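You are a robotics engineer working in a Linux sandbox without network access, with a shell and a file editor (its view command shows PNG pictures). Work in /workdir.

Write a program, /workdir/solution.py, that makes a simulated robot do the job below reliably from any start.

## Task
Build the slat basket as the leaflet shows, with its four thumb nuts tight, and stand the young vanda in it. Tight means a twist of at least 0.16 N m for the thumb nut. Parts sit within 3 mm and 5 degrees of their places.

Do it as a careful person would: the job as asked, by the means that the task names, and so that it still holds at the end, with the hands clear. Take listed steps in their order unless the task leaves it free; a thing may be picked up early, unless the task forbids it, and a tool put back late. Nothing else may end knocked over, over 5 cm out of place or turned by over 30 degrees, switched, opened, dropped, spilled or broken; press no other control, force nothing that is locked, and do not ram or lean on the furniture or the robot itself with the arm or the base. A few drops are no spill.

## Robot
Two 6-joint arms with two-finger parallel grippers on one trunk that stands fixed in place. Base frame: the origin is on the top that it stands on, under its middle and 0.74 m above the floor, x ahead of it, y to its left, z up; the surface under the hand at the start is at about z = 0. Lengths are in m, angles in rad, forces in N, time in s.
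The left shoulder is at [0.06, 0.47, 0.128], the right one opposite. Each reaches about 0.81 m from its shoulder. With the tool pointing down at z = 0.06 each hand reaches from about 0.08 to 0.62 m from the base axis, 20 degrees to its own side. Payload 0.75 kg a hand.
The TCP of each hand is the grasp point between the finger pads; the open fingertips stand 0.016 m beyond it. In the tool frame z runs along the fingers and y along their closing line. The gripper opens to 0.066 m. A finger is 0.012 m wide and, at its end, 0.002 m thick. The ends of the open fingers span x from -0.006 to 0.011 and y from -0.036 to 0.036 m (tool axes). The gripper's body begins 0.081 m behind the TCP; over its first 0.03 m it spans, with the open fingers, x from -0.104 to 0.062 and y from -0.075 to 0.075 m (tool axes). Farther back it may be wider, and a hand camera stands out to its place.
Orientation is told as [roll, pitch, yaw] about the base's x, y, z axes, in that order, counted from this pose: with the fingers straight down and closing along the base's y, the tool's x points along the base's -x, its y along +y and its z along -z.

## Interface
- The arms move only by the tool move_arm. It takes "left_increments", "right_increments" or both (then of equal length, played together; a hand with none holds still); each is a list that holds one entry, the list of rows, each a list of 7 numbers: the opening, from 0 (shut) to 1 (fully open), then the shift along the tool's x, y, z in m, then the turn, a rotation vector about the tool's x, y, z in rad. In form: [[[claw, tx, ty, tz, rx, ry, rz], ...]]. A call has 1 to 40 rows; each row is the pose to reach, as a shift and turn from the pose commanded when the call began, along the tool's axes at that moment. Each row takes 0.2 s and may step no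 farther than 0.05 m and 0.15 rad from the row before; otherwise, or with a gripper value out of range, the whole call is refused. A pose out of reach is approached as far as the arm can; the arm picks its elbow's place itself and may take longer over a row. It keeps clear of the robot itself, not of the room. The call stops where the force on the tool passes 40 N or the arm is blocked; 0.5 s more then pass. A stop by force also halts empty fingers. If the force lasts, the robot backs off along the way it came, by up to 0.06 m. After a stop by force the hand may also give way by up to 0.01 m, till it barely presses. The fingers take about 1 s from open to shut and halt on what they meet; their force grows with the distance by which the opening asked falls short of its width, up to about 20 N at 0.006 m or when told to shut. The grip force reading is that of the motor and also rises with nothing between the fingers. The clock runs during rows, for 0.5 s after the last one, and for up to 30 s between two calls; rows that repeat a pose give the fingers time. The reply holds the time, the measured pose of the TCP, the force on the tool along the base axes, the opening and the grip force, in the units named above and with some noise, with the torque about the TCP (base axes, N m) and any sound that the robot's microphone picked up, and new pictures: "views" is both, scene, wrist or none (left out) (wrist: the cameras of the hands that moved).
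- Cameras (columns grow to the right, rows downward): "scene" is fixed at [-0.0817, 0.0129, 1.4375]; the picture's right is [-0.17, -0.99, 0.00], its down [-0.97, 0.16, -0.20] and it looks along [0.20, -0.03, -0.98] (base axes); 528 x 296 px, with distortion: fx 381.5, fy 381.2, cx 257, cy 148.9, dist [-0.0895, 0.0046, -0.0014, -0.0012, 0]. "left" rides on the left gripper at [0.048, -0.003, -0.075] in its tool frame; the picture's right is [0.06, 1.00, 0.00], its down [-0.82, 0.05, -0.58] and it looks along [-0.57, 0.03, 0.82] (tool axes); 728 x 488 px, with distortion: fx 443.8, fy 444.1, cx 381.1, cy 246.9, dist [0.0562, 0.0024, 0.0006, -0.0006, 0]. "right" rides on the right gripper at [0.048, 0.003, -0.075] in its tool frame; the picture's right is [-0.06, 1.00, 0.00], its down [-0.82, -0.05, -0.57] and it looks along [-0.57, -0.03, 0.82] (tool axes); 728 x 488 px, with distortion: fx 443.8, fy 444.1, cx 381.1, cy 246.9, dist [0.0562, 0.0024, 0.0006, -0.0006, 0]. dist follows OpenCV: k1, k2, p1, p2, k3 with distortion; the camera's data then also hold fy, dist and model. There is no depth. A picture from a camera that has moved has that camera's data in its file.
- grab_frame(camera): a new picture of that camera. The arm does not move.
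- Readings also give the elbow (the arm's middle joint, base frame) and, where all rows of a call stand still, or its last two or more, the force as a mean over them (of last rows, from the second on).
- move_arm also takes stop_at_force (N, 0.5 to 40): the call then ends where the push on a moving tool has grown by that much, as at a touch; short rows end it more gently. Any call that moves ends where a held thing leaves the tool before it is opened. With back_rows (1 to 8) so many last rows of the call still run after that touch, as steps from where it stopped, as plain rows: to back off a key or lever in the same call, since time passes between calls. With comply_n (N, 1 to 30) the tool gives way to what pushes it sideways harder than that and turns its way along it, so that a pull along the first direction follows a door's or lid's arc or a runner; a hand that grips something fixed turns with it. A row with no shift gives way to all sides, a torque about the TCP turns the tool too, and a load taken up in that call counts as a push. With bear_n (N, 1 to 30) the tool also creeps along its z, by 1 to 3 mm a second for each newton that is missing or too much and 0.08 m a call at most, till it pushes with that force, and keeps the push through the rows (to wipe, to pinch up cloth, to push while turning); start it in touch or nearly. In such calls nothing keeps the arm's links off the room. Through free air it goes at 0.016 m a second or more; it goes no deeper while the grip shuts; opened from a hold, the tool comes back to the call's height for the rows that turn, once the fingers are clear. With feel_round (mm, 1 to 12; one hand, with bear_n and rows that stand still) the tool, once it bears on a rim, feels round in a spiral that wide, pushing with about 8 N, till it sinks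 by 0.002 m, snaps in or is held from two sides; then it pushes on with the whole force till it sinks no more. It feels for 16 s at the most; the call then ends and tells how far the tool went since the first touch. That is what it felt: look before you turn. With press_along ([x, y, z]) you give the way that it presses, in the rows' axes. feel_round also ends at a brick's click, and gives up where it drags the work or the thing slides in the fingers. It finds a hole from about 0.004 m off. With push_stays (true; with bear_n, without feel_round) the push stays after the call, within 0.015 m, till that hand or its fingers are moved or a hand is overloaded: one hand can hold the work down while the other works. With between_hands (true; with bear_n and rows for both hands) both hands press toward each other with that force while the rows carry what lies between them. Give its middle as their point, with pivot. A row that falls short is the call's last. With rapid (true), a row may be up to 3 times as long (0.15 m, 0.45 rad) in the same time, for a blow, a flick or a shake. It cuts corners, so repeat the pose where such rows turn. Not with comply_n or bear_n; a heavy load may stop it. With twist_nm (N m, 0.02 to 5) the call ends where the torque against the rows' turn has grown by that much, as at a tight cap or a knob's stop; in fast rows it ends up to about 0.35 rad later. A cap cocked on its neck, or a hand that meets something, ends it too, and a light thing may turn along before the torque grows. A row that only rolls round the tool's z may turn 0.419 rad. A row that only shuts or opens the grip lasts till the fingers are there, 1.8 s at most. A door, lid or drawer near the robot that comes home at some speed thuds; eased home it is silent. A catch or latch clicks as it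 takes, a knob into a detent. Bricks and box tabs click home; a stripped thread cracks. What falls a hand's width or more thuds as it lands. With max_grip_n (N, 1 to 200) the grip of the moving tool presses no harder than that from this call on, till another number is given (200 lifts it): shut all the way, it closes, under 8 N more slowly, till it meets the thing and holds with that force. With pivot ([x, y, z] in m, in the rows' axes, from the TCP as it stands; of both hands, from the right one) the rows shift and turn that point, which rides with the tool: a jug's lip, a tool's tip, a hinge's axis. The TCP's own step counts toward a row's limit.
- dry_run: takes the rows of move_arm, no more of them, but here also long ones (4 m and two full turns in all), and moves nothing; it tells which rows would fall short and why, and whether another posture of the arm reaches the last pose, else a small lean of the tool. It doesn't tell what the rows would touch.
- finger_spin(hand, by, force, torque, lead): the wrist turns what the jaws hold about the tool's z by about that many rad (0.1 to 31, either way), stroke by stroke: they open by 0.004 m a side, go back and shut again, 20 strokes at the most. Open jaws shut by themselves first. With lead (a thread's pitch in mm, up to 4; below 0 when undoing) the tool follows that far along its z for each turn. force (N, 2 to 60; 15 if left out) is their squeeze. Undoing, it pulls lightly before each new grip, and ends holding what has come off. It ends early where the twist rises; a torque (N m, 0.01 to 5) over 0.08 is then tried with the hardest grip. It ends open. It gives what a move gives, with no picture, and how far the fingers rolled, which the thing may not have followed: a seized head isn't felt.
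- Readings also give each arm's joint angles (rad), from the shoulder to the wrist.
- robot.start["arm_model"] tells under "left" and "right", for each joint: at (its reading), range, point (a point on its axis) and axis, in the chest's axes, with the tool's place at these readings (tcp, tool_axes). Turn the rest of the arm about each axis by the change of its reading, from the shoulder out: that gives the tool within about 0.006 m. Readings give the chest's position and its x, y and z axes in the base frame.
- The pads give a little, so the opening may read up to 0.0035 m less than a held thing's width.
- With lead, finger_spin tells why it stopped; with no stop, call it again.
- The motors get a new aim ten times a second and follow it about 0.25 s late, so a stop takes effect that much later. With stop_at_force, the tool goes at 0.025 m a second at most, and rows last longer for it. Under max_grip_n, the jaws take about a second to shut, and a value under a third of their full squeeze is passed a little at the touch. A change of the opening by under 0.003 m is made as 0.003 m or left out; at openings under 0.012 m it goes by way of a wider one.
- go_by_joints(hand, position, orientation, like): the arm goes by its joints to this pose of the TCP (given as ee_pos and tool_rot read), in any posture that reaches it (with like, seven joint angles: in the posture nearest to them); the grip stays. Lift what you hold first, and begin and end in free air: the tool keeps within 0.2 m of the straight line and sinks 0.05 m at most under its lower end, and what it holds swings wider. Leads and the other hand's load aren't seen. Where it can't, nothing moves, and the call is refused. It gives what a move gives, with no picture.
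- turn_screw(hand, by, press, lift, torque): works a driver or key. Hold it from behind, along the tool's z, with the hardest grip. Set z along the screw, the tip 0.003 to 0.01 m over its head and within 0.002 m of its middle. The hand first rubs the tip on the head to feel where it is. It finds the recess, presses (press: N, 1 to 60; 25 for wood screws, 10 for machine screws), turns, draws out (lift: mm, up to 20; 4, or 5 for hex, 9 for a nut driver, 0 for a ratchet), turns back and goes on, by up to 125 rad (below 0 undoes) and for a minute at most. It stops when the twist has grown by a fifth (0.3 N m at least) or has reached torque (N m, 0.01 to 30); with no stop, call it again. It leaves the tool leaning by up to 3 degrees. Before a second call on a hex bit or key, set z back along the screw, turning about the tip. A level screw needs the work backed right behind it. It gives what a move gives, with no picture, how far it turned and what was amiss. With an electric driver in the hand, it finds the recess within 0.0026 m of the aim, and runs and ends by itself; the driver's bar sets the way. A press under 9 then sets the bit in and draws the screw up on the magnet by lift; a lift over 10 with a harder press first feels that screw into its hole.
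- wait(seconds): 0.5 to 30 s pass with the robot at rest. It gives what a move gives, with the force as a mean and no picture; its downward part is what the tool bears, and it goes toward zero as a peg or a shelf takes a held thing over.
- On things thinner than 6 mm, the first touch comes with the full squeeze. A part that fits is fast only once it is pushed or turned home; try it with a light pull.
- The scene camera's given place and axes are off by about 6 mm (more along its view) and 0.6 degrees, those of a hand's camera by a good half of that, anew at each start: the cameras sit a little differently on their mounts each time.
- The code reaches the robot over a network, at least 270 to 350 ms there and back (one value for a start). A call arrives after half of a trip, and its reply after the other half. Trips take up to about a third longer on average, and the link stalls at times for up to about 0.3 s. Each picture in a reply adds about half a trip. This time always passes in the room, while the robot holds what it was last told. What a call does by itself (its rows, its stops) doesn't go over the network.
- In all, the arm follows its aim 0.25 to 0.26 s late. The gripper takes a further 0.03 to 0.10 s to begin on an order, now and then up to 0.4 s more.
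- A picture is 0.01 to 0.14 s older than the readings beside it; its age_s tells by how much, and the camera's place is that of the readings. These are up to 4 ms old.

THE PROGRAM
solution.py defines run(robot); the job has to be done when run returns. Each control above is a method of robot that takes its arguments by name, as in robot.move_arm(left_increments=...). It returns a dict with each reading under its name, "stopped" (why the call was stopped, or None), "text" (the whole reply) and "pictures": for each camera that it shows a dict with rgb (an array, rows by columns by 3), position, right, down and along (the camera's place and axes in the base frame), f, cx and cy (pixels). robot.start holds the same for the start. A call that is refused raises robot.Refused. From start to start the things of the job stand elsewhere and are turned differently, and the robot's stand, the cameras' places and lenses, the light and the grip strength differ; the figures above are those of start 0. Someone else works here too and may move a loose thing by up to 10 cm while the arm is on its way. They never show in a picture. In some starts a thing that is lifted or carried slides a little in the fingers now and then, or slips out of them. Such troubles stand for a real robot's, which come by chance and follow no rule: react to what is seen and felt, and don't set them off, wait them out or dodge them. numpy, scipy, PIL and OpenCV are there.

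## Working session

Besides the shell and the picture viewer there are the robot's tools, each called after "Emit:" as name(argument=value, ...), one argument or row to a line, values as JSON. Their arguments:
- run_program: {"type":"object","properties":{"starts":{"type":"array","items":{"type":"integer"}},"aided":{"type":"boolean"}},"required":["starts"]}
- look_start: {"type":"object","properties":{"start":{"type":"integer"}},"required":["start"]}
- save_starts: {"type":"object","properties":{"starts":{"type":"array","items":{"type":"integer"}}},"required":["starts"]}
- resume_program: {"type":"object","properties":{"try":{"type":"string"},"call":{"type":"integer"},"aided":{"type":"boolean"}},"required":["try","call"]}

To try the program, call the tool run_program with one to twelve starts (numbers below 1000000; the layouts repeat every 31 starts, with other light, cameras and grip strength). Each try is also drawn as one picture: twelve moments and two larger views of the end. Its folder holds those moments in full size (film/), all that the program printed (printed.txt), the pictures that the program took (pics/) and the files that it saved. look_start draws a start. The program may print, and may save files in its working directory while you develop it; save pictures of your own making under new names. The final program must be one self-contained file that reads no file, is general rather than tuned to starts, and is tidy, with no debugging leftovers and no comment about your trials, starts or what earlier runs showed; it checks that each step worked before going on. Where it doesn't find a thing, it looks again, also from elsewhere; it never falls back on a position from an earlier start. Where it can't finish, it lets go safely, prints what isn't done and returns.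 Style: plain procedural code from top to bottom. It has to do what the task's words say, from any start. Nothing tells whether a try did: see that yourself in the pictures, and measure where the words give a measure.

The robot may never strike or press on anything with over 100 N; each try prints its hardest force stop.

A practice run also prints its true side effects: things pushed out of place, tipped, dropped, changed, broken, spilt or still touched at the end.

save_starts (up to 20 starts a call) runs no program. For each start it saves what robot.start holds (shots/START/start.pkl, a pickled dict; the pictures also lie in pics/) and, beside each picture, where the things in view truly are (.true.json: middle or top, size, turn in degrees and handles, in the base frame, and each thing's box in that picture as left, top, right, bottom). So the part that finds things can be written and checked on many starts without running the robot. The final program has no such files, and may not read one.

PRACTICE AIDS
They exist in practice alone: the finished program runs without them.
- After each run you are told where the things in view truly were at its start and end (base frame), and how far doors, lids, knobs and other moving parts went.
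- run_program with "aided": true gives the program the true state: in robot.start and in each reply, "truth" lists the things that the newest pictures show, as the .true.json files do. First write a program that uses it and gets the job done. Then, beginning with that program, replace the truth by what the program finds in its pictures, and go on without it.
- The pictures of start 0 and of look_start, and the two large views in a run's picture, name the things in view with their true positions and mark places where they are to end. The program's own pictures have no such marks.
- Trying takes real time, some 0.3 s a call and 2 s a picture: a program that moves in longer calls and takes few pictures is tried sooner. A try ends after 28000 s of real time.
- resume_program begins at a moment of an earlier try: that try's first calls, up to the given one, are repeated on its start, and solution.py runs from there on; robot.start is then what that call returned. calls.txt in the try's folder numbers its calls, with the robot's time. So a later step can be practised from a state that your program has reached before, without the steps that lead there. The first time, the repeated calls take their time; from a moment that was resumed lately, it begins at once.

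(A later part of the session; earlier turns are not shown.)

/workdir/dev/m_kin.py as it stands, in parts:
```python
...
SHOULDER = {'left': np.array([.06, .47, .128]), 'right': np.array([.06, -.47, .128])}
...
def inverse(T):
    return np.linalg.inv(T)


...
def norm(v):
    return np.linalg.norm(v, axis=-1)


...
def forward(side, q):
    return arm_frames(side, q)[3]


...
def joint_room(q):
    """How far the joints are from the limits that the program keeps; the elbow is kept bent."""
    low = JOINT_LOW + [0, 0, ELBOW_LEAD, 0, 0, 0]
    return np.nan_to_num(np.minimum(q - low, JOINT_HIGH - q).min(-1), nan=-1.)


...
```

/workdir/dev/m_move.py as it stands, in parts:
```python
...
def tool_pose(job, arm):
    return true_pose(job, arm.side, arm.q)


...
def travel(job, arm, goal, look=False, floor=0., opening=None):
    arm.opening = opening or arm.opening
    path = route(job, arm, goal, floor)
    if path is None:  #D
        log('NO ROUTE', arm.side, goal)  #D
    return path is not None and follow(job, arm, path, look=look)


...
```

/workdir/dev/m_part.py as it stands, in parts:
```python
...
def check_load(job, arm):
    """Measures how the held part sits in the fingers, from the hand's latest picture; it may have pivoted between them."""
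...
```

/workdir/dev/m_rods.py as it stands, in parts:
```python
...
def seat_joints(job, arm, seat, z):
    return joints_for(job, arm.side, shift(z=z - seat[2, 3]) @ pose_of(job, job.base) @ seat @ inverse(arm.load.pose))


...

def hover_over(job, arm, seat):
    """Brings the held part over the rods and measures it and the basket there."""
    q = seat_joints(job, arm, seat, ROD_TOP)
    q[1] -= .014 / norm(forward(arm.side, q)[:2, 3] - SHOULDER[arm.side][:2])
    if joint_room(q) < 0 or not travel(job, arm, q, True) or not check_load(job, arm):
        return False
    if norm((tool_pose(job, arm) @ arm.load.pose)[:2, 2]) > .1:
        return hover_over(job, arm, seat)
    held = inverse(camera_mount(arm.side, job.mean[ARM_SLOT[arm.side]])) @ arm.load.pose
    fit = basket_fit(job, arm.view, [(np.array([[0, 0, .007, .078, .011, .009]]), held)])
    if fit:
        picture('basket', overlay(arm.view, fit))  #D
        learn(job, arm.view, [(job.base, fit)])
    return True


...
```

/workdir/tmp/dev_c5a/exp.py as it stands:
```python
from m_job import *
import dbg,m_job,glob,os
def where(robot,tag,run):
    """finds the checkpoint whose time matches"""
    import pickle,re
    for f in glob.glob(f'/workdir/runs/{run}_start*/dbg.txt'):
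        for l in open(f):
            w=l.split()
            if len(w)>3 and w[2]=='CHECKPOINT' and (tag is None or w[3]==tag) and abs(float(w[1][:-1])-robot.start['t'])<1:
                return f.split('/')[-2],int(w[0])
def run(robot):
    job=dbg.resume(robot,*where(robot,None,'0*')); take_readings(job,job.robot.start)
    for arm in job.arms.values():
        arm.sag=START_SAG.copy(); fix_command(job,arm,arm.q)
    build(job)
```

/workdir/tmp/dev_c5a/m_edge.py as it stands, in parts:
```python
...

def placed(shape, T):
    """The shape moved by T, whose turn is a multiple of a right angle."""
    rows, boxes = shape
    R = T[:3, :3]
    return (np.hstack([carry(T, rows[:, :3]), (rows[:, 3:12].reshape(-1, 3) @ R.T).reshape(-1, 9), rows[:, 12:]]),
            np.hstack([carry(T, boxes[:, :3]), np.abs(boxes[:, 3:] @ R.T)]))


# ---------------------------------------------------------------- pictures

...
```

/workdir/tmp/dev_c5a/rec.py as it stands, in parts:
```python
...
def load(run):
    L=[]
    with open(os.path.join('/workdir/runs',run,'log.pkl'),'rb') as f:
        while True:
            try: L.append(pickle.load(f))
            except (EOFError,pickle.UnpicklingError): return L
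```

```bash
cd /workdir; cat dev/m_nut.py dev/m_job.py dev/exp.py dev/dbg.py dev/rec.py tmp/st.py
```

```text
from m_rods import *

# ---------------------------------------------------------------- bringing the basket within reach of upright hands

STACK_TOP = 7 * SLAT_TALL - .001
NUT_SEATS = [shift(x, y, STACK_TOP + STRAP_TALL) for x, y in CORNERS[::-1]]


def handy_shift(job):
    """The short slide of the basket that best lets an upright hand reach each rod."""
    x, y = (a.ravel() for a in np.mgrid[-.04:.041:.005, -.04:.041:.005])
    slides = shift(x, y)[np.hypot(x, y) < .042]
    bases = slides @ pose_of(job, job.base)
    tools = bases[:, None, None] @ shift(z=.026) @ np.array([both_ways(seat) for seat in NUT_SEATS]) @ grips_for('nut')[0]
    room = np.max([joint_room(joints_for(job, side, tools)).max(2) for side in SIDES], 0).min(1)
    others, own = room_balls(job, [job.base]), BALLS['base'][::2]
    gap = np.array([(norm(carry(T, own[:, :3])[:, None] - others[:, :3]) - others[:, 3]).min() for T in bases])
    length = norm(slides[:, :2, 3])
    return slides[np.argmax(np.where((gap > .016) | (length < .001), np.minimum(room, .22) - 2 * length - .03 * (length > .001), -9))]


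def slide_basket(job):
    """Draws the basket along by one of its top slats, if a rod is out of reach."""
    slide, (grips, extra), plans = handy_shift(job), grips_for('pale'), []
    log('slide', slide[:2, 3] * 1000)  #D
    if norm(slide[:2, 3]) < .001:
        return True
    for arm in job.arms.values():
        for way in np.vstack([both_ways(seat) for _, seat in job.placed[-2:]]):
            poses = pose_of(job, job.base) @ way @ grips
            cost = strain(job, arm, poses, (0, HOVER), .029) + strain(job, arm, slide @ poses, (0, HOVER), .029, [job.base]) + extra
            plans.append((cost.min(), arm, way @ grips[np.argmin(cost)]))
    cost, arm, grip = min(plans, key=lambda plan: plan[0])
    if not np.isfinite(cost) or not check_basket(job, arm):
        return False
    if not travel(job, arm, joints_for(job, arm.side, shift(z=HOVER) @ pose_of(job, job.base) @ grip), opening=.029):
        return False
    if lower_to(job, arm, pose_of(job, job.base) @ grip):
        set_opening(job, arm, 0.)
        before = tool_pose(job, arm)
        if arm.width > .012:
            straight(job, arm, slide @ before, .004, free=False)
            put_thing(job, job.base, shift(*(tool_pose(job, arm) - before)[:2, 3]) @ pose_of(job, job.base), .002)
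    set_opening(job, arm, OPENING['pale'])
    straight(job, arm, shift(z=HOVER) @ tool_pose(job, arm), .02)
    return check_basket(job, arm)


# ---------------------------------------------------------------- holding the basket still with the other hand

PRESS_SPOTS = np.array([(x, y, STACK_TOP - SLAT_TALL) for x in (-PITCH, PITCH) for y in (-.025, 0, .025)]
                       + [(x, y, STACK_TOP + STRAP_TALL) for x in (-.041, .041) for y in (-PITCH, PITCH)])
SHUT_TIP = np.array([[x, y, FINGERTIP] for x in (-.0014, .0085) for y in (-.002, .002)])
STIFFNESS = np.array([180, 180, 180, 40, 40, 10])


def plan_press(job, arm, turner, seat):
    """A pose in the base's frame with the shut fingertips on the basket, far from the nut and clear of the hand that turns it."""
    count, base = 8000, pose_of(job, job.base)
    spots = np.vstack([PRESS_SPOTS] + [place[:3, 3] + [0, 0, NUT_TALL] for kind, place in job.placed if kind == 'nut'])
    lever = norm(spots[:, :2] - seat[:2, 3])
    spot = job.dice.choice(np.flatnonzero(lever > .085), count)
    poses = hand_pose(0., 0., 0., *job.dice.uniform([-np.pi, -1, -.9], [np.pi, 1, .9], (count, 3)).T)
    tips = carry(poses, SHUT_TIP)
    poses[:, :3, 3] = spots[spot] - tips[np.arange(count), tips[..., 2].argmin(1)]
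    swept = np.vstack([arm_balls(job, Record(side=turner.side, q=turner.q + [0, 0, 0, 0, 0, roll])) for roll in (-STROKE, 0, STROKE)])
    cost = strain(job, arm, base @ poses, (.006, .03), 0., more_balls=swept) + 2 * np.arccos(-poses[:, 2, 2]) - 10 * lever[spot]
    able = np.isfinite(cost)
    if not able.any():
        return None
    gap = clearance(job, arm.side, joints_for(job, arm.side, base @ poses[able]), hand_solids(0.), swept)
    cost[able] += 100 * np.maximum(.035 - gap, 0)
    k = np.argmin(cost)  #D
    log('press plan', arm.side, cost[k], able.sum(), 'spot', spots[spot[k]] * 1000, 'axis', poses[k, :3, 2], 'gap', gap[np.argmin(cost[able])] * 1000)  #D
    return poses[np.argmin(cost)]


def press_basket(job, arm, spot, force):
    """Sets the shut fingertips on the basket and bears straight down."""
    T = pose_of(job, job.base) @ spot
    if not travel(job, arm, joints_for(job, arm.side, shift(z=.03) @ T), opening=.0001) or not lower_to(job, arm, shift(z=-.001) @ T):
        return False
    tip = shift(z=FINGERTIP)
    lever = np.array([(forward(arm.side, arm.q + d) @ tip - forward(arm.side, arm.q) @ tip)[2, 3] for d in np.eye(6) * 1e-4]) * 1e4
    before, f0, c0 = arm.q, arm.force, arm.command  #D
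    nudge(job, arm, -force * lever / STIFFNESS, 4)
    log('pressed', 'lever', lever * 1000, 'cmd', (arm.command - c0) * 1000, 'got', (arm.q - before) * 1000, 'F', f0, arm.force, 'tip', (forward(arm.side, arm.q) @ tip - forward(arm.side, before) @ tip)[:3, 3] * 1000)  #D
    return True


# ---------------------------------------------------------------- screwing a nut on

NUT_OPEN, NUT_SHUT, NUT_GRIP_HEIGHT = .028, .015, STACK_TOP + STRAP_TALL + .021
SEATED_TWIST, TIGHT_TWIST = .08, .24


def roll(job, arm, q6, step=.4, **options):
    """Turns the last joint alone to q6; tells why the call was stopped, if it was."""
    change = q6 - arm.command[5]
    commands = [arm.command + [0, 0, 0, 0, 0, change * share] for share in np.linspace(0, 1, int(abs(change) / step) + 2)]
    return play_rows(job, arm, commands, views='none', **options)


def stroke(job, arm, start, end, twist, step):
    """Lets go of the nut, rolls back, grips it again and turns it on; tells how far it turned till the twist was reached."""
    arm.opening = NUT_OPEN
    roll(job, arm, start)
    above = tool_pose(job, arm)[2, 3] - NUT_GRIP_HEIGHT
    if abs(above) > .002:
        nudge(job, arm, np.array([0, above / norm((tool_pose(job, arm)[:3, 3] - SHOULDER[arm.side])[:2]), 0, 0, 0, 0]))
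    arm.opening = NUT_SHUT
    stopped = roll(job, arm, end, step, twist_nm=twist)
    log('stroke', twist, arm.q[5] - start, 'w', arm.width * 1000, 'M', arm.moment[2] * 100, 'at', (inverse(pose_of(job, job.base)) @ tool_pose(job, arm))[:3, 3] * 1000, 'F', arm.force)  #D
    return arm.q[5] - start if stopped and 'torque' in stopped else None


def run_down(job, arm, middle):
    """Spins the nut down and tightens it; it is tight once a fresh grip meets the full twist almost at once."""
    slips = 0
    for _ in range(48):
        first = stroke(job, arm, middle - STROKE, middle + STROKE, SEATED_TWIST, .4)
        if arm.width < NUT_SHUT + .003:
            return False
        if first is not None:
            for _ in range(3):
                turned = stroke(job, arm, middle - .5, middle + .5, TIGHT_TWIST, .05)
                if turned is None:
                    break
                if turned < .25:
                    return True
            slips += 1
        if slips > 3:
            break
    return False


def start_nut(job, arm, seat):
    """Lowers the held nut over the rod's tip."""
    for _ in range(4):
        if not hover_over(job, arm, seat):
            return False
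        aim(job, arm, seat, .0005)
        sink_to(job, arm, ROD_TOP - .007)
        if not check_load(job, arm):
            return False
        log('engage', (load_height(job, arm) - ROD_TOP) * 1000, aim_errors(job, arm, seat, arm.q)[0] * 1000, arm.force)  #D
        if load_height(job, arm) < ROD_TOP - .003:
            relax(job, arm)
            job.last_place['nut'], arm.load = tool_pose(job, arm)[:2, 3], None
            return True
        straight(job, arm, shift(z=.02) @ tool_pose(job, arm))
    return False


def tighten(job, arm, seat, force):
    """Turns the nut between the fingers tight while the other hand holds the basket; both hands then rise."""
    holder, middle, tight = other_arm(job, arm), arm.q[5], False
    for _ in range(3):
        spot = plan_press(job, holder, arm, seat)
        pressing = spot is not None and press_basket(job, holder, spot, force)
        if pressing:
            picture('press', job.robot.grab_frame(camera='scene')['pictures']['scene']['rgb'])  #D
            tight = run_down(job, arm, middle)
            HOOK[0](job, arm, middle)  #D
            arm.opening = NUT_OPEN
            roll(job, arm, middle)
        if spot is not None:
            straight(job, holder, shift(z=.04) @ tool_pose(job, holder), .008)
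        if pressing:
            break
    set_opening(job, arm, NUT_OPEN)
    straight(job, arm, shift(z=.03) @ tool_pose(job, arm))
    base_may_have_moved(job, .003)
    return tight


def set_nut(job, plan):
    """Screws the held nut on, and goes back to it as long as it is on its rod and not tight."""
    arm, seat = plan.arm, plan.seat
    if not start_nut(job, arm, seat):
        return False
    for force in (8., 11., 14.):
        tight = tighten(job, arm, seat, force)
        T = find_on_rods(job, arm, 'nut', seat)
        log('NUT', tight, T is not None and (T - seat)[:3, 3] * 1000)  #D
        if tight and (T is None or on_seat('nut', T, seat)):
            return True
        grip = pose_of(job, job.base) @ shift(*seat[:2, 3], NUT_GRIP_HEIGHT) @ turn(2, yaw_of(seat)) @ DOWN
        if T is None or not travel(job, arm, joints_for(job, arm.side, shift(z=.024) @ grip), opening=NUT_OPEN + .004) or not lower_to(job, arm, grip):
            break
    job.stuck = T is not None
    return False


# ---------------------------------------------------------------- standing the vanda in the basket

def set_vanda(job, plan):
    """Lowers the held vanda between the hoops onto the floor; if it doesn't stand in its place, it is entered to be taken again."""
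    arm = plan.arm
    T = pose_of(job, job.base) @ plan.seat @ inverse(arm.load.pose)
    if not travel(job, arm, joints_for(job, arm.side, shift(z=.07) @ T)) or not straight(job, arm, shift(z=.04) @ T) or not still_held(job, arm):
        return False
    lower_to(job, arm, shift(z=-.001) @ T)
    let_go(job, arm)
    vanda = add_thing(job, 'vanda', pose_of(job, job.base) @ plan.seat, stray=True)
    T = gauge_vanda(job, pose_of(job, vanda))
    if T is not None:
        put_thing(job, vanda, T)
        miss = inverse(pose_of(job, job.base) @ plan.seat) @ T
        log('VANDA', miss[:2, 3] * 1000, np.degrees(wrap(yaw_of(miss), np.pi)))  #D
        job.vanda_tries += 1
        if norm(miss[:2, 3]) > .0014 + .0003 * job.vanda_tries or abs(wrap(yaw_of(miss), np.pi)) > .04 + .005 * job.vanda_tries:
            return False
    drop_thing(job, vanda)
    return T is not None


HOOK = [lambda *a: None]  #D
from m_nut import *

# ---------------------------------------------------------------- the job

LAYERS = ('dark', 'pale', 'pale', 'dark', 'pale', 'pale', 'strap')


def layer_seats(layer):
    """The two seats of a layer in the base's frame; the layers cross each other."""
    return [turn(2, np.pi / 2 * (layer % 2 == 0 and LAYERS[layer] != 'strap')) @ shift(0, y, min(SLAT_TALL * (layer + 1), STACK_TOP)) for y in (-PITCH, PITCH)]


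STEPS = ([(kind, seat) for layer, kind in enumerate(LAYERS) for seat in layer_seats(layer)] + [('nut', seat) for seat in NUT_SEATS]
         + [('vanda', shift(z=FLOOR_TOP))])
SETTERS = {'pale': set_bar, 'dark': set_bar, 'strap': set_bar, 'nut': set_nut, 'vanda': set_vanda}


def begin(robot):
    job = Record(robot=robot, arms={side: new_arm(side) for side in SIDES}, things=[], placed=[], grey={}, last_place={},
                 surveyed=False, stuck=False, vanda_tries=0, dice=np.random.default_rng(1))
    job.names = 0  #D
    job.mean, job.cover = new_belief()
    take_readings(job, robot.start)
    for arm in job.arms.values():
        arm.command = arm.q + arm.sag
        follow(job, arm, [arm.q + [0, -.17, 0, 0, .17, 0], park_joints(arm.side) + [0, -.03, 0, 0, .03, 0]], free=False, look=True)
        fix_command(job, arm, park_joints(arm.side))
        arm.parked = True
    job.open_view = {side: arm.view for side, arm in job.arms.items()}
    return job


def set_part(job, kind, seat):
    if kind == 'vanda':
        for thing in [thing for thing in job.things if thing.kind == kind]:
            T = gauge_vanda(job, pose_of(job, thing))
            drop_thing(job, thing) if T is None else put_thing(job, thing, T)
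    for _ in range(7):
        plan = fetch(job, kind, seat)
        if plan and SETTERS[kind](job, plan):
            job.placed.append((kind, seat))
            return True
        if plan is None or job.stuck:
            break
    return False


def build(job):
    while len(job.placed) < len(STEPS):
        checkpoint(job, f'p{len(job.placed)}')  #D
        if len(job.placed) >= STOP[0]:  #D
            return  #D
        if len(job.placed) == 12:
            slide_basket(job)
        if not set_part(job, *STEPS[len(job.placed)]):
            print('Not done: part', len(job.placed) + 1)
            return
    checkpoint(job, f'p{len(job.placed)}')  #D


STOP = [99]  #D


def run(robot):
    job = begin(robot)
    if meet_base(job):
        survey(job)
        build(job)
    for arm in job.arms.values():
        put_aside(job, arm)
        park(job, arm)
from m_job import *
import dbg,m_job,m_nut,glob,os
from rec import Rec
def where(robot):
    """finds the checkpoint whose time matches"""
    for f in sorted(glob.glob(f'/workdir/runs/0*_start*/dbg.txt')):
        for l in open(f):
            w=l.split()
            if len(w)>3 and w[2]=='CHECKPOINT' and abs(float(w[1][:-1])-robot.start['t'])<.6:
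                j=pickle.load(open(glob.glob(os.path.dirname(f)+f'/job_{int(w[0]):04d}_*.pkl')[0],'rb'))
                if all(np.abs(a.q-solve_joints(s,read_pose(robot.start,s))).max()<.03 for s,a in j.arms.items()): return f.split('/')[-2],int(w[0])
import pickle
def resumed(robot):
    job=dbg.resume(robot,*where(robot)); take_readings(job,job.robot.start)
    return job
def finish(job):
    build(job)
    for arm in job.arms.values(): put_aside(job,arm); park(job,arm)
def run(robot):
    if robot.start['t']>1: finish(resumed(robot))
    else:
        robot=Rec(robot); dbg.S['robot']=robot; m_job.run(robot)
import pickle,time,os,numpy as np
np.set_printoptions(suppress=True,linewidth=220,precision=1)
S=dict(robot=None,f=None)
def fmt(a):
    return f'{a:.2f}' if isinstance(a,(float,np.floating)) else str(a)
def log(*a):
    r=S['robot']
    if r is None: print(*map(fmt,a)); return
    if S['f'] is None: S['f']=open('dbg.txt','w')
    print(r.n-1,f"{r.last['t']:.0f}s",*map(fmt,a),file=S['f'],flush=True)
def checkpoint(job,tag):
    r=S['robot']
    if r is None: return
    rob=job.robot; job.robot=None; views={s:a.view for s,a in job.arms.items()}
    pickle.dump(job,open(f'job_{r.n-1:04d}_{tag}.pkl','wb')); job.robot=rob
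    log('CHECKPOINT',tag,'cpu',round(time.process_time()),'real',round(time.time()-r.t0),*[x for a in job.arms.values() for x in (a.sag*1000,a.play*1000)])
def picture(name,im):
    import cv2; r=S['robot']
    cv2.imwrite(f'dbg_{r.n-1 if r else 0:04d}_{name}.jpg',im[...,::-1])
def resume(robot,run,call):
    """loads the checkpoint of that call"""
    import glob; from rec import Rec
    robot=Rec(robot); robot.n=call+1; S['robot']=robot
    job=pickle.load(open(glob.glob(f'/workdir/runs/{run}/job_{call:04d}_*.pkl')[0],'rb')); job.robot=robot
    for a in job.arms.values():
        if not hasattr(a,'barred'): a.barred=[]
    for k,v in dict(last_place={},stuck=False,vanda_tries=0).items():
        if not hasattr(job,k): setattr(job,k,v)
    for t in job.things:
        if not hasattr(t,'lie'): t.lie=np.eye(4); t.stray=False
    return job
import pickle,time,os
class Rec:
    """records all calls and replies"""
    def __init__(s,robot):
        s._r=robot; s.start=robot.start; s.Refused=robot.Refused; s.f=open('log.pkl','wb'); s.n=0; s.put('start',{},robot.start); s.t0=time.time(); s.last=robot.start
    def put(s,name,kw,r): pickle.dump((name,kw,r),s.f); s.f.flush(); s.n+=1
    def __getattr__(s,name):
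        def call(**kw):
            r=getattr(s._r,name)(**kw); s.put(name,kw,r); s.last=r if 't' in r else s.last; return r
        return call
def load(run):
    L=[]
    with open(os.path.join('/workdir/runs',run,'log.pkl'),'rb') as f:
        while True:
            try: L.append(pickle.load(f))
            except (EOFError,pickle.UnpicklingError): return L
import sys,re,glob,numpy as np
np.set_printoptions(suppress=True,linewidth=200,precision=1)
for d in sorted(glob.glob(f'/workdir/runs/{sys.argv[1]}_*')):
    print('==',d[-9:]); n=0; out=[]
    for l in open(d+'/dbg.txt'):
        w=l.split()
        if len(w)<3: continue
        v=[np.array(x.split(),float) for x in re.findall(r'\[([-\d\. e+]+)\]',l)]
        if w[2]=='CHECKPOINT': n=w[3]
        if n in('p12','p13'): continue
        if w[2]=='held' and v and (np.abs(v[0][:3]).max()>2.5 or np.abs(v[0][3:]).max()>40 or float(w[4])<.8): print(' ',n,l.strip())
        if w[2]=='engage' and float(w[3])>-4: print(' ',n,l.strip())
        if w[2]=='verify' and (float(w[4])<.8 or np.abs(v[0][:3]).max()>1.2): print(' ',n,l.strip())
        if w[2] in('STOPPED','LOST','NO','handover','forget'): print(' ',n,l.strip()[:150])
        if w[2]=='take' and (w[6]!='True' or np.abs(v[0][:2]).max()>2): print(' ',n,l.strip())
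        if w[2]=='verify': out.append(v[1])
    print('  base',out[0],out[-1])
```

```bash
cd /workdir; cat > dev/build.py <<'EOF'
"""Concatenates the modules into one file, without the development lines, and checks the names in it."""
import re,ast,builtins,sys,symtable
MODS='kin edge shape est plan move find look stray part rods nut job'.split()
import os
text=''
for m in MODS:
    f=f'/workdir/dev/m_{m}.py'
    if not os.path.exists(f): continue
    lines=[l for l in open(f).read().split('\n') if not l.endswith('#D') and not l.startswith('from m_')]
    text+='\n'.join(lines).strip('\n')+'\n\n\n'
text=re.sub(r'\n{4,}','\n\n\n',text).rstrip('\n')+'\n'
head=open('/workdir/dev/head.txt').read() if os.path.exists('/workdir/dev/head.txt') else ''
text=head+text
open('/workdir/dev/built.py','w').write(text)
def check(text,name):
    top=symtable.symtable(text,name,'exec')
    known={s.get_name() for s in top.get_symbols() if s.is_assigned() or s.is_imported() or s.is_namespace()}|set(dir(builtins))
    used=set()
    def walk(t):
        for s in t.get_symbols():
            if s.is_global() and s.is_referenced():
                used.add(s.get_name())
                if s.get_name() not in known: print('UNDEFINED',s.get_name(),'in',t.get_name())
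            if t.get_type()=='function' and s.is_local() and not s.is_referenced() and s.get_name()!='_' and not any(s.get_name() in [x.get_name() for x in c.get_symbols()] for c in t.get_children()) and s.get_name()!='.0':
                print('unused local',s.get_name(),'in',t.get_name())
        for c in t.get_children(): walk(c)
    walk(top)
    used|={s.get_name() for s in top.get_symbols() if s.is_referenced()}
    print('unused globals',sorted(known-used-set(dir(builtins))-{'run'}))
    names=[n.name for n in ast.parse(text).body if isinstance(n,ast.FunctionDef)]
    print('twice',[n for n in set(names) if names.count(n)>1])
check(text,'built.py')
print(len(text.split('\n')),'lines')
EOF
python3 dev/build.py
```

```text
unused local a in rod_shape
unused local b in rod_shape
unused local opening in hand_solids
unused local skip in room_balls
unused local planes in clearance
unused local local in clearance
unused local side in dense_path
unused local origin in play_rows
unused local marks in spaced
unused local spin in straight
unused local along in bar_from_hole
unused local colour in candidates
unused local job in missing
unused local arm in seating_costs
unused local grips in seating_costs
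unused local opening in seating_costs
unused local top in seating_costs
unused local drop in seating_costs
unused local more in plan_handover
unused local spread in find_on_rods
unused local tools in handy_shift
unused local others in handy_shift
unused local own in handy_shift
unused local turner in plan_press
unused local tip in press_basket
unused local layer in layer_seats
unused globals ['layer_seats', 'placed', 'rod_shape']
twice []
1893 lines
```

```bash
cd /workdir; python3 - <<'EOF'
import sys; sys.path.insert(0,'dev')
from rec import load
import collections
for run in ['019_start7','011_start3']:
    L=load(run)
    keys=collections.Counter(k for n,kw,r in L for k in r)
    print(keys)
    for i,(n,kw,r) in enumerate(L):
        for k in r:
            if 'sound' in k or 'heard' in k: print(i,k,r[k])
    print(L[-1][2]['text'])
EOF
tail -5 runs/019_start7/dbg.txt; df -h /workdir | tail -1; du -sh runs
```

```text
Counter({'stopped': 239, 'text': 239, 'pictures': 239, 't': 238, 'left_ee_pos': 238, 'left_tool_rot': 238, 'left_force': 238, 'left_moment': 238, 'left_grip_width': 238, 'left_gripper_force': 238, 'left_joint angles': 238, 'left_elbow': 238, 'right_ee_pos': 238, 'right_tool_rot': 238, 'right_force': 238, 'right_moment': 238, 'right_grip_width': 238, 'right_gripper_force': 238, 'right_joint angles': 238, 'right_elbow': 238, 'chest position': 238, 'chest axes': 238, 'stops so far': 220, "right joints allow a turn about the tool's z of": 164, 'left_mean force': 102, 'right_mean force': 102, "left joints allow a turn about the tool's z of": 65, 'stopped in row 1 (right hand)': 4, 'arm_model': 1, 'stopped in row 5 (right hand)': 1, 'taken': 1, 'stopped in row 6 (right hand)': 1})
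t: 1436.2
left_ee_pos: [0.2998, 0.3583, 0.3253]
left_tool_rot: [0.004, 0.21, -0.002]
left_force: [-0.1, 0.7, -0.4]
left_moment: [-0.01, 0.0, 0.02]
left_grip_width: 0.0657
left_gripper_force: 0.1
left_joint angles: [0.38, -0.143, 0.0, 1.419, 0.084, 2.061, 0.408]
left_elbow: [0.0749, 0.464, 0.4331]
right_ee_pos: [0.4007, -0.0491, 0.1548]
right_tool_rot: [-0.035, -0.005, 0.094]
right_force: [-10.2, -12.4, -5.4]
right_moment: [0.25, -0.06, 0.05]
right_grip_width: 0.0203
right_gripper_force: 33.7
right_joint angles: [0.901, 0.761, 0.0, 0.641, -0.028, 1.763, 0.801]
right_elbow: [0.2151, -0.2741, 0.3039]
right joints allow a turn about the tool's z of: [2.269, -3.84]
chest position: [-0.0001, 0.0002, 0.128]
chest axes: [[1.0, 0.0, 0.0], [0.0, 1.0, 0.0], [0.0, 0.0, 1.0]]
stops so far: 4, the hardest at 40 N
Counter({'stopped': 114, 'text': 114, 'pictures': 114, 't': 113, 'left_ee_pos': 113, 'left_tool_rot': 113, 'left_force': 113, 'left_moment': 113, 'left_grip_width': 113, 'left_gripper_force': 113, 'left_joint angles': 113, 'left_elbow': 113, 'right_ee_pos': 113, 'right_tool_rot': 113, 'right_force': 113, 'right_moment': 113, 'right_grip_width': 113, 'right_gripper_force': 113, 'right_joint angles': 113, 'right_elbow': 113, 'chest position': 113, 'chest axes': 113, "left joints allow a turn about the tool's z of": 95, 'left_mean force': 51, 'right_mean force': 51, "right joints allow a turn about the tool's z of": 15, 'arm_model': 1, 'taken': 1})
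t: 308.0
left_ee_pos: [0.1958, 0.3993, 0.0639]
left_tool_rot: [-0.054, 0.092, 0.107]
left_force: [1.6, -2.1, -10.8]
left_mean force: [1.01, -2.52, -10.3]
left_moment: [-0.14, -0.49, 0.1]
left_grip_width: 0.0152
left_gripper_force: 24.1
left_joint angles: [0.363, -0.499, 0.0, 2.623, 0.101, 1.079, 0.421]
left_elbow: [-0.025, 0.503, 0.4201]
right_ee_pos: [0.2947, -0.36, 0.3332]
right_tool_rot: [0.002, 0.195, -0.003]
right_force: [1.2, 0.3, -0.1]
right_mean force: [0.23, -0.1, 0.07]
right_moment: [0.0, 0.04, 0.01]
right_grip_width: 0.0659
right_gripper_force: 0.1
right_joint angles: [0.38, -0.162, 0.0, 1.41, 0.086, 2.073, 0.417]
right_elbow: [0.0689, -0.4661, 0.4339]
left joints allow a turn about the tool's z of: [3.316, -2.618]
chest position: [0.0001, -0.0001, 0.1281]
chest axes: [[1.0, 0.0, 0.0], [0.0, 1.0, 0.0], [0.0, 0.0, 1.0]]
526 1430s   sink 19.42 got 2.89 lead [ -1.5  15.3 -10.6  -1.6   6.5   3.2] [ 4.8  7.7 17.6]
527 1432s   sink 13.09 got 5.74 lead [-1.9 12.1  9.  -1.7 -8.4  1.2] [ -7.8 -11.1  12.3]
528 1433s   sink 13.23 got -0.05 lead [-2.4 19.5  8.5 -0.3 -6.5  2.7] [-1.  -0.2 20. ]
529 1434s held 44 0.93 [-0.  -0.   0.  -0.8  1.1 -0. ] [0.2 3.9]
529 1434s engage 5.16 [-0.7 -0.9] [-0.2  0.7 19.3]
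/dev/vda        252G  7.5G   74G  10% /
3.8G	runs
```

```bash
cd /workdir; python3 - <<'EOF'
import re
p='dev/m_rods.py'; s=open(p).read()
old=s[s.index('def hover_over'):s.index('    held = inverse(camera_mount')]
new='''def hover_over(job, arm, seat):
    """Brings the held part level over the rods and measures it and the basket there."""
    for _ in range(3):
        q = seat_joints(job, arm, seat, ROD_TOP)
        q[1] -= .014 / norm(forward(arm.side, q)[:2, 3] - SHOULDER[arm.side][:2])
        if joint_room(q) < 0 or not travel(job, arm, q, True) or not check_load(job, arm):
            return False
        if norm((tool_pose(job, arm) @ arm.load.pose)[:2, 2]) < .1:
            break
    else:
        return False
'''
s=s.replace(old,new); open(p,'w').write(s)
p='dev/rec.py'; s=open(p).read()
s=s.replace("s.last=r if 't' in r else s.last; return r","s.last=r if 't' in r else s.last\n            for k in r:\n                if not re.match('left|right|chest|stop|text|pictures|t$|taken',k):\n                    import dbg; dbg.log('EXTRA',k,r[k])\n            return r").replace('import pickle,time,os','import pickle,time,os,re')
open(p,'w').write(s)
p='dev/m_edge.py'; s=open(p).read()
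a=s.index('def placed(shape'); b=s.index('# ---------------------------------------------------------------- pictures')
s=s[:a]+s[b:]; open(p,'w').write(s)
EOF
cat dev/rec.py; cd dev; python3 -c "import exp"; python3 - <<'EOF'
import json,glob
for s in range(31):
    import os
    f=glob.glob(f'/workdir/shots/{s}/pics/*scene*.true.json')
    if f:
        j=json.load(open(f[0]))
        if s==0: print(str(j)[:1500])
EOF
grep -h " base \[" /workdir/runs/011*/dbg.txt | grep -v verify | cut -c1-100
```

```text
import pickle,time,os,re
class Rec:
    """records all calls and replies"""
    def __init__(s,robot):
        s._r=robot; s.start=robot.start; s.Refused=robot.Refused; s.f=open('log.pkl','wb'); s.n=0; s.put('start',{},robot.start); s.t0=time.time(); s.last=robot.start
    def put(s,name,kw,r): pickle.dump((name,kw,r),s.f); s.f.flush(); s.n+=1
    def __getattr__(s,name):
        def call(**kw):
            r=getattr(s._r,name)(**kw); s.put(name,kw,r); s.last=r if 't' in r else s.last
            for k in r:
                if not re.match('left|right|chest|stop|text|pictures|t$|taken',k):
                    import dbg; dbg.log('EXTRA',k,r[k])
            return r
        return call
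def load(run):
    L=[]
    with open(os.path.join('/workdir/runs',run,'log.pkl'),'rb') as f:
        while True:
            try: L.append(pickle.load(f))
            except (EOFError,pickle.UnpicklingError): return L
{'time_s': 0.0, 'things': [{'name': 'dark slat', 'centre': [0.456, -0.209, 0.007], 'size': [0.15, 0.016, 0.014], 'yaw': -1.0, 'tilt': 0, 'foot_top_z': [0.0, 0.014]}, {'name': 'dark slat', 'centre': [0.429, -0.162, 0.007], 'size': [0.15, 0.016, 0.014], 'yaw': -1.0, 'tilt': 0, 'foot_top_z': [0.0, 0.014], 'box': [280, 93, 286, 107]}, {'name': 'pale slat', 'centre': [0.45, 0.315, 0.007], 'size': [0.15, 0.016, 0.014], 'yaw': 154.0, 'tilt': 0, 'foot_top_z': [0.0, 0.014], 'box': [155, 84, 169, 112]}, {'name': 'pale slat', 'centre': [0.275, 0.216, 0.007], 'size': [0.15, 0.016, 0.014], 'yaw': 0.0, 'tilt': 0, 'foot_top_z': [0.0, 0.014], 'box': [187, 122, 197, 160]}, {'name': 'pale slat', 'centre': [0.337, -0.1, 0.007], 'size': [0.15, 0.016, 0.014], 'yaw': -16.0, 'tilt': 0, 'foot_top_z': [0.0, 0.014], 'box': [266, 94, 274, 132]}, {'name': 'pale slat', 'centre': [0.263, -0.154, 0.007], 'size': [0.15, 0.016, 0.014], 'yaw': -1.0, 'tilt': 0, 'foot_top_z': [0.0, 0.014], 'box': [282, 110, 293, 148]}, {'name': 'dark slat', 'centre': [0.447, 0.196, 0.007], 'size': [0.15, 0.016, 0.014], 'yaw': -7.0, 'tilt': 0, 'foot_top_z': [0.0, 0.014]}, {'name': 'dark slat', 'centre': [0.221, 0.398, 0.007], 'size': [0.15, 0.016, 0.014], 'yaw': -175.0, 'tilt': 0, 'foot_top_z': [0.0, 0.014], 'box': [142, 148, 153, 182]}, {'name': 'pale slat', 'centre': [0.107, 0.175, 0.007], 'size': [0.15, 0.016, 0.014], 'yaw': 157.0, 'tilt': 0, 'foot_top_z': [0.0, 0.014], 'box': [201, 162, 215, 202]}, {'name': 'pale slat', 'cen
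5 9s leaflet [193.   3.] base [358.  23.]
13 51s base [352.9  27.7  -3.8] [ 0.2  0.6 -0.9 -0.2  0.9 -1.8] [-1.  -0.4 -0.3  2.3  0.9 -2.8]
5 8s leaflet [187.   3.] base [349. 170.]
13 49s base [352.3 174.9 -15.4] [-2.   0.1  0.   3.2 -1.5 -1.7] [-0.2  0.   0.4 -1.5  2.1 -0.2]
5 10s leaflet [187.   0.] base [358. -13.]
14 54s base [347.7 -23.9  -4.4] [-0.2 -0.   0.4 -0.5  0.4  0.7] [ 0.8 -0.3 -0.1 -2.5  1.5  0.3]
5 9s leaflet [187. -18.] base [340.  89.]
14 57s base [355.4  79.5  -8.1] [-1.8 -0.1 -0.5  4.4 -1.2 -0.2] [-0.9  0.7 -0.4  1.5  1.8  1.9]
5 9s leaflet [190.   0.] base [355. -76.]
13 54s base [352.5 -69.7   2.6] [ 1.4 -0.9  0.2 -3.2  0.8  1.8] [-0.9  0.9 -1.7  2.2  1.7  0.1]
5 9s leaflet [190.  12.] base [334. -67.]
12 44s base [356.  -65.4  12.6] [-0.  -0.7  0.2  1.6  0.3 -0.5] [ 0.3 -0.1 -0.3  1.2 -2.   5.6]
```

Emit:
run_program(
  starts=[0,2,3,7,8,13],
)

```text
start 0: the program ran to its end; ended at 1687 s after 628 calls; force stops 7, the hardest at 40 N; side effects: sb nut is still touched; picture: runs/020_start0/film.png
truly, at the start (base frame, m): dark slat middle [0.456, -0.209, 0.007], turned -1.0 degrees; dark slat middle [0.429, -0.162, 0.007], turned -1.0 degrees; pale slat middle [0.45, 0.315, 0.007], turned 154.0 degrees; pale slat middle [0.275, 0.216, 0.007], turned 0.0 degrees; pale slat middle [0.337, -0.1, 0.007], turned -16.0 degrees; pale slat middle [0.263, -0.154, 0.007], turned -1.0 degrees; dark slat middle [0.447, 0.196, 0.007], turned -7.0 degrees; dark slat middle [0.221, 0.398, 0.007], turned -175.0 degrees; pale slat middle [0.107, 0.175, 0.007], turned 157.0 degrees; pale slat middle [0.23, -0.295, 0.007], turned 178.0 degrees; pale slat middle [0.214, -0.197, 0.007], turned -3.0 degrees; pale slat middle [0.24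, 0.256, 0.007], turned 1.0 degrees; hanger strap middle [0.288, 0.316, 0.03], turned -8.0 degrees; hanger strap middle [0.262, -0.249, 0.03], turned 175.0 degrees; young vanda middle [0.295, -0.412, 0.1], turned -68.0 degrees; thumb nut middle [0.375, 0.144, 0.006], turned -80.0 degrees
truly, at the end (base frame, m): dark slat middle [0.269, 0.06, 0.063], turned -19.0 degrees; dark slat middle [0.231, 0.137, 0.021], turned -109.0 degrees; pale slat middle [0.345, 0.099, 0.077], turned 71.0 degrees; pale slat middle [0.345, 0.098, 0.049], turned 71.0 degrees; pale slat middle [0.231, 0.136, 0.077], turned -109.0 degrees; pale slat middle [0.232, 0.136, 0.049], turned -108.0 degrees; dark slat middle [0.345, 0.098, 0.021], turned -109.0 degrees; dark slat middle [0.307, 0.174, 0.063], turned 162.0 degrees; pale slat middle [0.307, 0.173, 0.091], turned 161.0 degrees; pale slat middle [0.269, 0.061, 0.091], turned 162.0 degrees; pale slat middle [0.269, 0.06, 0.035], turned -18.0 degrees; pale slat middle [0.307, 0.174, 0.035], turned -18.0 degrees; hanger strap middle [0.308, 0.174, 0.128], turned -18.0 degrees; hanger strap middle [0.433, 0.175, 0.005], turned -26.0 degrees; young vanda middle [0.295, -0.412, 0.1], turned -68.0 degrees; thumb nut middle [0.419, 0.084, 0.006], turned -157.0 degrees
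Not done: part 15

start 2: the program ran to its end; ended at 1194 s after 440 calls; force stops 0; side effects: none; picture: runs/020_start2/film.png
truly, at the start (base frame, m): dark slat middle [0.27, -0.413, 0.007], turned 31.0 degrees; dark slat middle [0.477, -0.018, 0.007], turned -89.0 degrees; pale slat middle [0.384, 0.281, 0.007], turned 86.0 degrees; pale slat middle [0.252, 0.066, 0.007], turned -88.0 degrees; pale slat middle [0.451, -0.338, 0.007], turned -76.0 degrees; pale slat middle [0.156, -0.08, 0.007], turned 4.0 degrees; dark slat middle [0.441, 0.16, 0.007], turned -12.0 degrees; dark slat middle [0.443, 0.088, 0.007], turned 2.0 degrees; pale slat middle [0.255, 0.359, 0.007], turned -156.0 degrees; pale slat middle [0.402, -0.207, 0.007], turned 178.0 degrees; pale slat middle [0.284, -0.148, 0.007], turned -12.0 degrees; pale slat middle [0.528, 0.324, 0.007], turned 2.0 degrees; hanger strap middle [0.278, 0.264, 0.03], turned 0.0 degrees; hanger strap middle [0.246, -0.264, 0.03], turned -3.0 degrees; young vanda middle [0.536, -0.375, 0.1], turned 96.0 degrees; thumb nut middle [0.484, 0.232, 0.006], turned 58.0 degrees
truly, at the end (base frame, m): dark slat middle [0.418, -0.03, 0.021], turned 88.0 degrees; dark slat middle [0.357, -0.089, 0.063], turned -1.0 degrees; pale slat middle [0.36, 0.03, 0.035], turned -1.0 degrees; pale slat middle [0.357, -0.09, 0.091], turned 179.0 degrees; pale slat middle [0.359, 0.03, 0.091], turned -1.0 degrees; pale slat middle [0.418, -0.03, 0.049], turned 89.0 degrees; dark slat middle [0.298, -0.028, 0.021], turned -92.0 degrees; dark slat middle [0.36, 0.031, 0.063], turned 179.0 degrees; pale slat middle [0.299, -0.028, 0.049], turned 89.0 degrees; pale slat middle [0.357, -0.089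, 0.035], turned -1.0 degrees; pale slat middle [0.418, -0.031, 0.077], turned 89.0 degrees; pale slat middle [0.299, -0.028, 0.077], turned -91.0 degrees; hanger strap middle [0.363, -0.043, 0.089], turned -5.0 degrees; hanger strap middle [0.359, -0.05, 0.057], turned -6.0 degrees; young vanda middle [0.536, -0.375, 0.1], turned 96.0 degrees; thumb nut middle [0.484, 0.232, 0.006], turned 58.0 degrees
Not done: part 14

start 3: the program ran to its end; ended at 1937 s after 738 calls; force stops 4, the hardest at 50 N; side effects: none; picture: runs/020_start3/film.png
truly, at the start (base frame, m): dark slat middle [0.404, -0.119, 0.007], turned -7.0 degrees; dark slat middle [0.357, -0.29, 0.007], turned -77.0 degrees; pale slat middle [0.461, 0.308, 0.007], turned 3.0 degrees; pale slat middle [0.171, 0.057, 0.007], turned 90.0 degrees; pale slat middle [0.443, -0.056, 0.007], turned -1.0 degrees; pale slat middle [0.22, -0.091, 0.007], turned -159.0 degrees; dark slat middle [0.439, 0.257, 0.007], turned 9.0 degrees; dark slat middle [0.373, 0.196, 0.007], turned 5.0 degrees; pale slat middle [0.486, 0.422, 0.007], turned -10.0 degrees; pale slat middle [0.376, -0.021, 0.007], turned 1.0 degrees; pale slat middle [0.233, -0.189, 0.007], turned 168.0 degrees; pale slat middle [0.225, 0.403, 0.007], turned 2.0 degrees; hanger strap middle [0.29, 0.309, 0.03], turned 125.0 degrees; hanger strap middle [0.252, -0.322, 0.03], turned 132.0 degrees; young vanda middle [0.574, -0.287, 0.1], turned 73.0 degrees; thumb nut middle [0.102, 0.082, 0.006], turned -54.0 degrees
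truly, at the end (base frame, m): dark slat middle [0.341, 0.083, 0.063], turned 157.0 degrees; dark slat middle [0.386, 0.194, 0.063], turned -23.0 degrees; pale slat middle [0.341, 0.083, 0.035], turned -22.0 degrees; pale slat middle [0.419, 0.115, 0.077], turned -113.0 degrees; pale slat middle [0.309, 0.161, 0.049], turned 67.0 degrees; dark slat middle [0.419, 0.116, 0.021], turned 67.0 degrees; dark slat middle [0.308, 0.162, 0.021], turned -113.0 degrees; pale slat middle [0.388, 0.193, 0.035], turned 157.0 degrees; pale slat middle [0.387, 0.193, 0.091], turned -23.0 degrees; pale slat middle [0.308, 0.161, 0.077], turned 67.0 degrees; pale slat middle [0.419, 0.115, 0.049], turned 67.0 degrees; hanger strap middle [0.34, 0.083, 0.128], turned -23.0 degrees; hanger strap middle [0.387, 0.195, 0.128], turned -23.0 degrees; young vanda middle [0.574, -0.287, 0.1], turned 73.0 degrees; thumb nut middle [0.442, 0.171, 0.106], turned 30.0 degrees; thumb nut middle [0.396, 0.06, 0.108], turned 148.0 degrees
Not done: part 16

start 7: the program ran to its end; ended at 637 s after 243 calls; force stops 0; side effects: none; picture: runs/020_start7/film.png
truly, at the start (base frame, m): dark slat middle [0.439, -0.328, 0.007], turned 12.0 degrees; dark slat middle [0.449, -0.248, 0.007], turned -1.0 degrees; pale slat middle [0.51, -0.04, 0.007], turned -95.0 degrees; pale slat middle [0.236, 0.116, 0.007], turned -7.0 degrees; pale slat middle [0.448, -0.199, 0.007], turned 2.0 degrees; pale slat middle [0.287, -0.324, 0.007], turned -62.0 degrees; dark slat middle [0.395, 0.235, 0.007], turned -158.0 degrees; dark slat middle [0.443, 0.073, 0.007], turned -1.0 degrees; pale slat middle [0.166, 0.014, 0.007], turned -5.0 degrees; pale slat middle [0.308,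 -0.476, 0.007], turned -1.0 degrees; pale slat middle [0.177, -0.14, 0.007], turned 33.0 degrees; pale slat middle [0.221, 0.173, 0.007], turned 4.0 degrees; hanger strap middle [0.231, 0.266, 0.03], turned 35.0 degrees; hanger strap middle [0.107, -0.25, 0.03], turned 7.0 degrees; young vanda middle [0.476, -0.452, 0.1], turned 64.0 degrees; thumb nut middle [0.51, 0.233, 0.006], turned 7.0 degrees
truly, at the end (base frame, m): dark slat middle [0.416, -0.066, 0.021], turned 91.0 degrees; dark slat middle [0.296, -0.068, 0.021], turned -89.0 degrees; pale slat middle [0.51, -0.04, 0.007], turned -95.0 degrees; pale slat middle [0.296, -0.069, 0.077], turned -89.0 degrees; pale slat middle [0.415, -0.065, 0.077], turned -89.0 degrees; pale slat middle [0.415, -0.065, 0.049], turned 91.0 degrees; dark slat middle [0.356, -0.126, 0.063], turned -179.0 degrees; dark slat middle [0.354, -0.007, 0.063], turned -179.0 degrees; pale slat middle [0.357, -0.127, 0.091], turned 1.0 degrees; pale slat middle [0.356, -0.126, 0.035], turned 1.0 degrees; pale slat middle [0.296, -0.068, 0.049], turned 91.0 degrees; pale slat middle [0.355, -0.007, 0.035], turned -178.0 degrees; hanger strap middle [0.231, 0.266, 0.03], turned 35.0 degrees; hanger strap middle [0.107, -0.25, 0.03], turned 7.0 degrees; young vanda middle [0.476, -0.452, 0.1], turned 64.0 degrees; thumb nut middle [0.51, 0.233, 0.006], turned 7.0 degrees
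Not done: part 12

start 8: the program ran to its end; ended at 776 s after 322 calls; force stops 0; side effects: none; picture: runs/020_start8/film.png
truly, at the start (base frame, m): dark slat middle [0.408, -0.192, 0.007], turned 3.0 degrees; dark slat middle [0.392, -0.147, 0.007], turned -4.0 degrees; pale slat middle [0.441, 0.209, 0.007], turned 16.0 degrees; pale slat middle [0.275, 0.214, 0.007], turned -4.0 degrees; pale slat middle [0.442, -0.091, 0.007], turned 4.0 degrees; pale slat middle [0.412, -0.244, 0.007], turned -174.0 degrees; dark slat middle [0.485, 0.312, 0.007], turned -165.0 degrees; dark slat middle [0.241, 0.402, 0.007], turned -25.0 degrees; pale slat middle [0.269, 0.153, 0.007], turned -5.0 degrees; pale slat middle [0.16, -0.288, 0.007], turned 67.0 degrees; pale slat middle [0.193, -0.107, 0.007], turned 15.0 degrees; pale slat middle [0.11, 0.205, 0.007], turned -105.0 degrees; hanger strap middle [0.274, 0.282, 0.03], turned -5.0 degrees; hanger strap middle [0.345, -0.402, 0.03], turned 159.0 degrees; young vanda middle [0.578, -0.329, 0.1], turned 85.0 degrees; thumb nut middle [0.199, 0.098, 0.006], turned 79.0 degrees
truly, at the end (base frame, m): dark slat middle [0.283, 0.024, 0.021], turned -92.0 degrees; dark slat middle [0.34, -0.038, 0.063], turned 178.0 degrees; pale slat middle [0.403, 0.02, 0.077], turned -92.0 degrees; pale slat middle [0.345, 0.082, 0.035], turned 178.0 degrees; pale slat middle [0.34, -0.039, 0.09], turned 178.0 degrees; pale slat middle [0.283, 0.024, 0.049], turned -92.0 degrees; dark slat middle [0.403, 0.02, 0.021], turned 88.0 degrees; dark slat middle [0.344, 0.082, 0.063], turned -2.0 degrees; pale slat middle [0.402, 0.02, 0.049], turned -92.0 degrees; pale slat middle [0.283, 0.024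, 0.077], turned 88.0 degrees; pale slat middle [0.34, -0.038, 0.035], turned -2.0 degrees; pale slat middle [0.345, 0.082, 0.09], turned -2.0 degrees; hanger strap middle [0.34, -0.037, 0.127], turned 178.0 degrees; hanger strap middle [0.345, 0.005, 0.057], turned -10.0 degrees; young vanda middle [0.578, -0.329, 0.1], turned 85.0 degrees; thumb nut middle [0.199, 0.098, 0.006], turned 79.0 degrees
Not done: part 14

start 13: the program ran to its end; ended at 961 s after 395 calls; force stops 0; side effects: none; picture: runs/020_start13/film.png
truly, at the start (base frame, m): dark slat middle [0.447, 0.08, 0.007], turned 1.0 degrees; dark slat middle [0.44, -0.007, 0.007], turned -3.0 degrees; pale slat middle [0.42, 0.509, 0.007], turned -152.0 degrees; pale slat middle [0.251, 0.36, 0.007], turned 5.0 degrees; pale slat middle [0.44, -0.08, 0.007], turned -29.0 degrees; pale slat middle [0.222, -0.01, 0.007], turned 3.0 degrees; dark slat middle [0.233, 0.557, 0.007], turned -60.0 degrees; dark slat middle [0.433, 0.343, 0.007], turned 7.0 degrees; pale slat middle [0.224, 0.302, 0.007], turned -14.0 degrees; pale slat middle [0.263, -0.052, 0.007], turned 1.0 degrees; pale slat middle [0.192, 0.07, 0.007], turned -1.0 degrees; pale slat middle [0.268, 0.412, 0.007], turned 1.0 degrees; hanger strap middle [0.259, 0.451, 0.03], turned 5.0 degrees; hanger strap middle [0.202, -0.134, 0.03], turned 143.0 degrees; young vanda middle [0.559, -0.197, 0.1], turned 0.0 degrees; thumb nut middle [0.139, 0.359, 0.006], turned 36.0 degrees
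truly, at the end (base frame, m): dark slat middle [0.344, 0.115, 0.063], turned -170.0 degrees; dark slat middle [0.323, 0.234, 0.063], turned 10.0 degrees; pale slat middle [0.275, 0.165, 0.049], turned -80.0 degrees; pale slat middle [0.324, 0.234, 0.035], turned -170.0 degrees; pale slat middle [0.344, 0.115, 0.09], turned 10.0 degrees; pale slat middle [0.392, 0.185, 0.077], turned -80.0 degrees; dark slat middle [0.393, 0.185, 0.021], turned 100.0 degrees; dark slat middle [0.274, 0.165, 0.021], turned 100.0 degrees; pale slat middle [0.392, 0.185, 0.049], turned 100.0 degrees; pale slat middle [0.275, 0.164, 0.077], turned 100.0 degrees; pale slat middle [0.344, 0.116, 0.035], turned -170.0 degrees; pale slat middle [0.323, 0.234, 0.091], turned 10.0 degrees; hanger strap middle [0.343, 0.116, 0.127], turned -170.0 degrees; hanger strap middle [0.324, 0.233, 0.128], turned -170.0 degrees; young vanda middle [0.559, -0.197, 0.1], turned 0.0 degrees; thumb nut middle [0.139, 0.359, 0.006], turned 36.0 degrees
Not done: part 15
```

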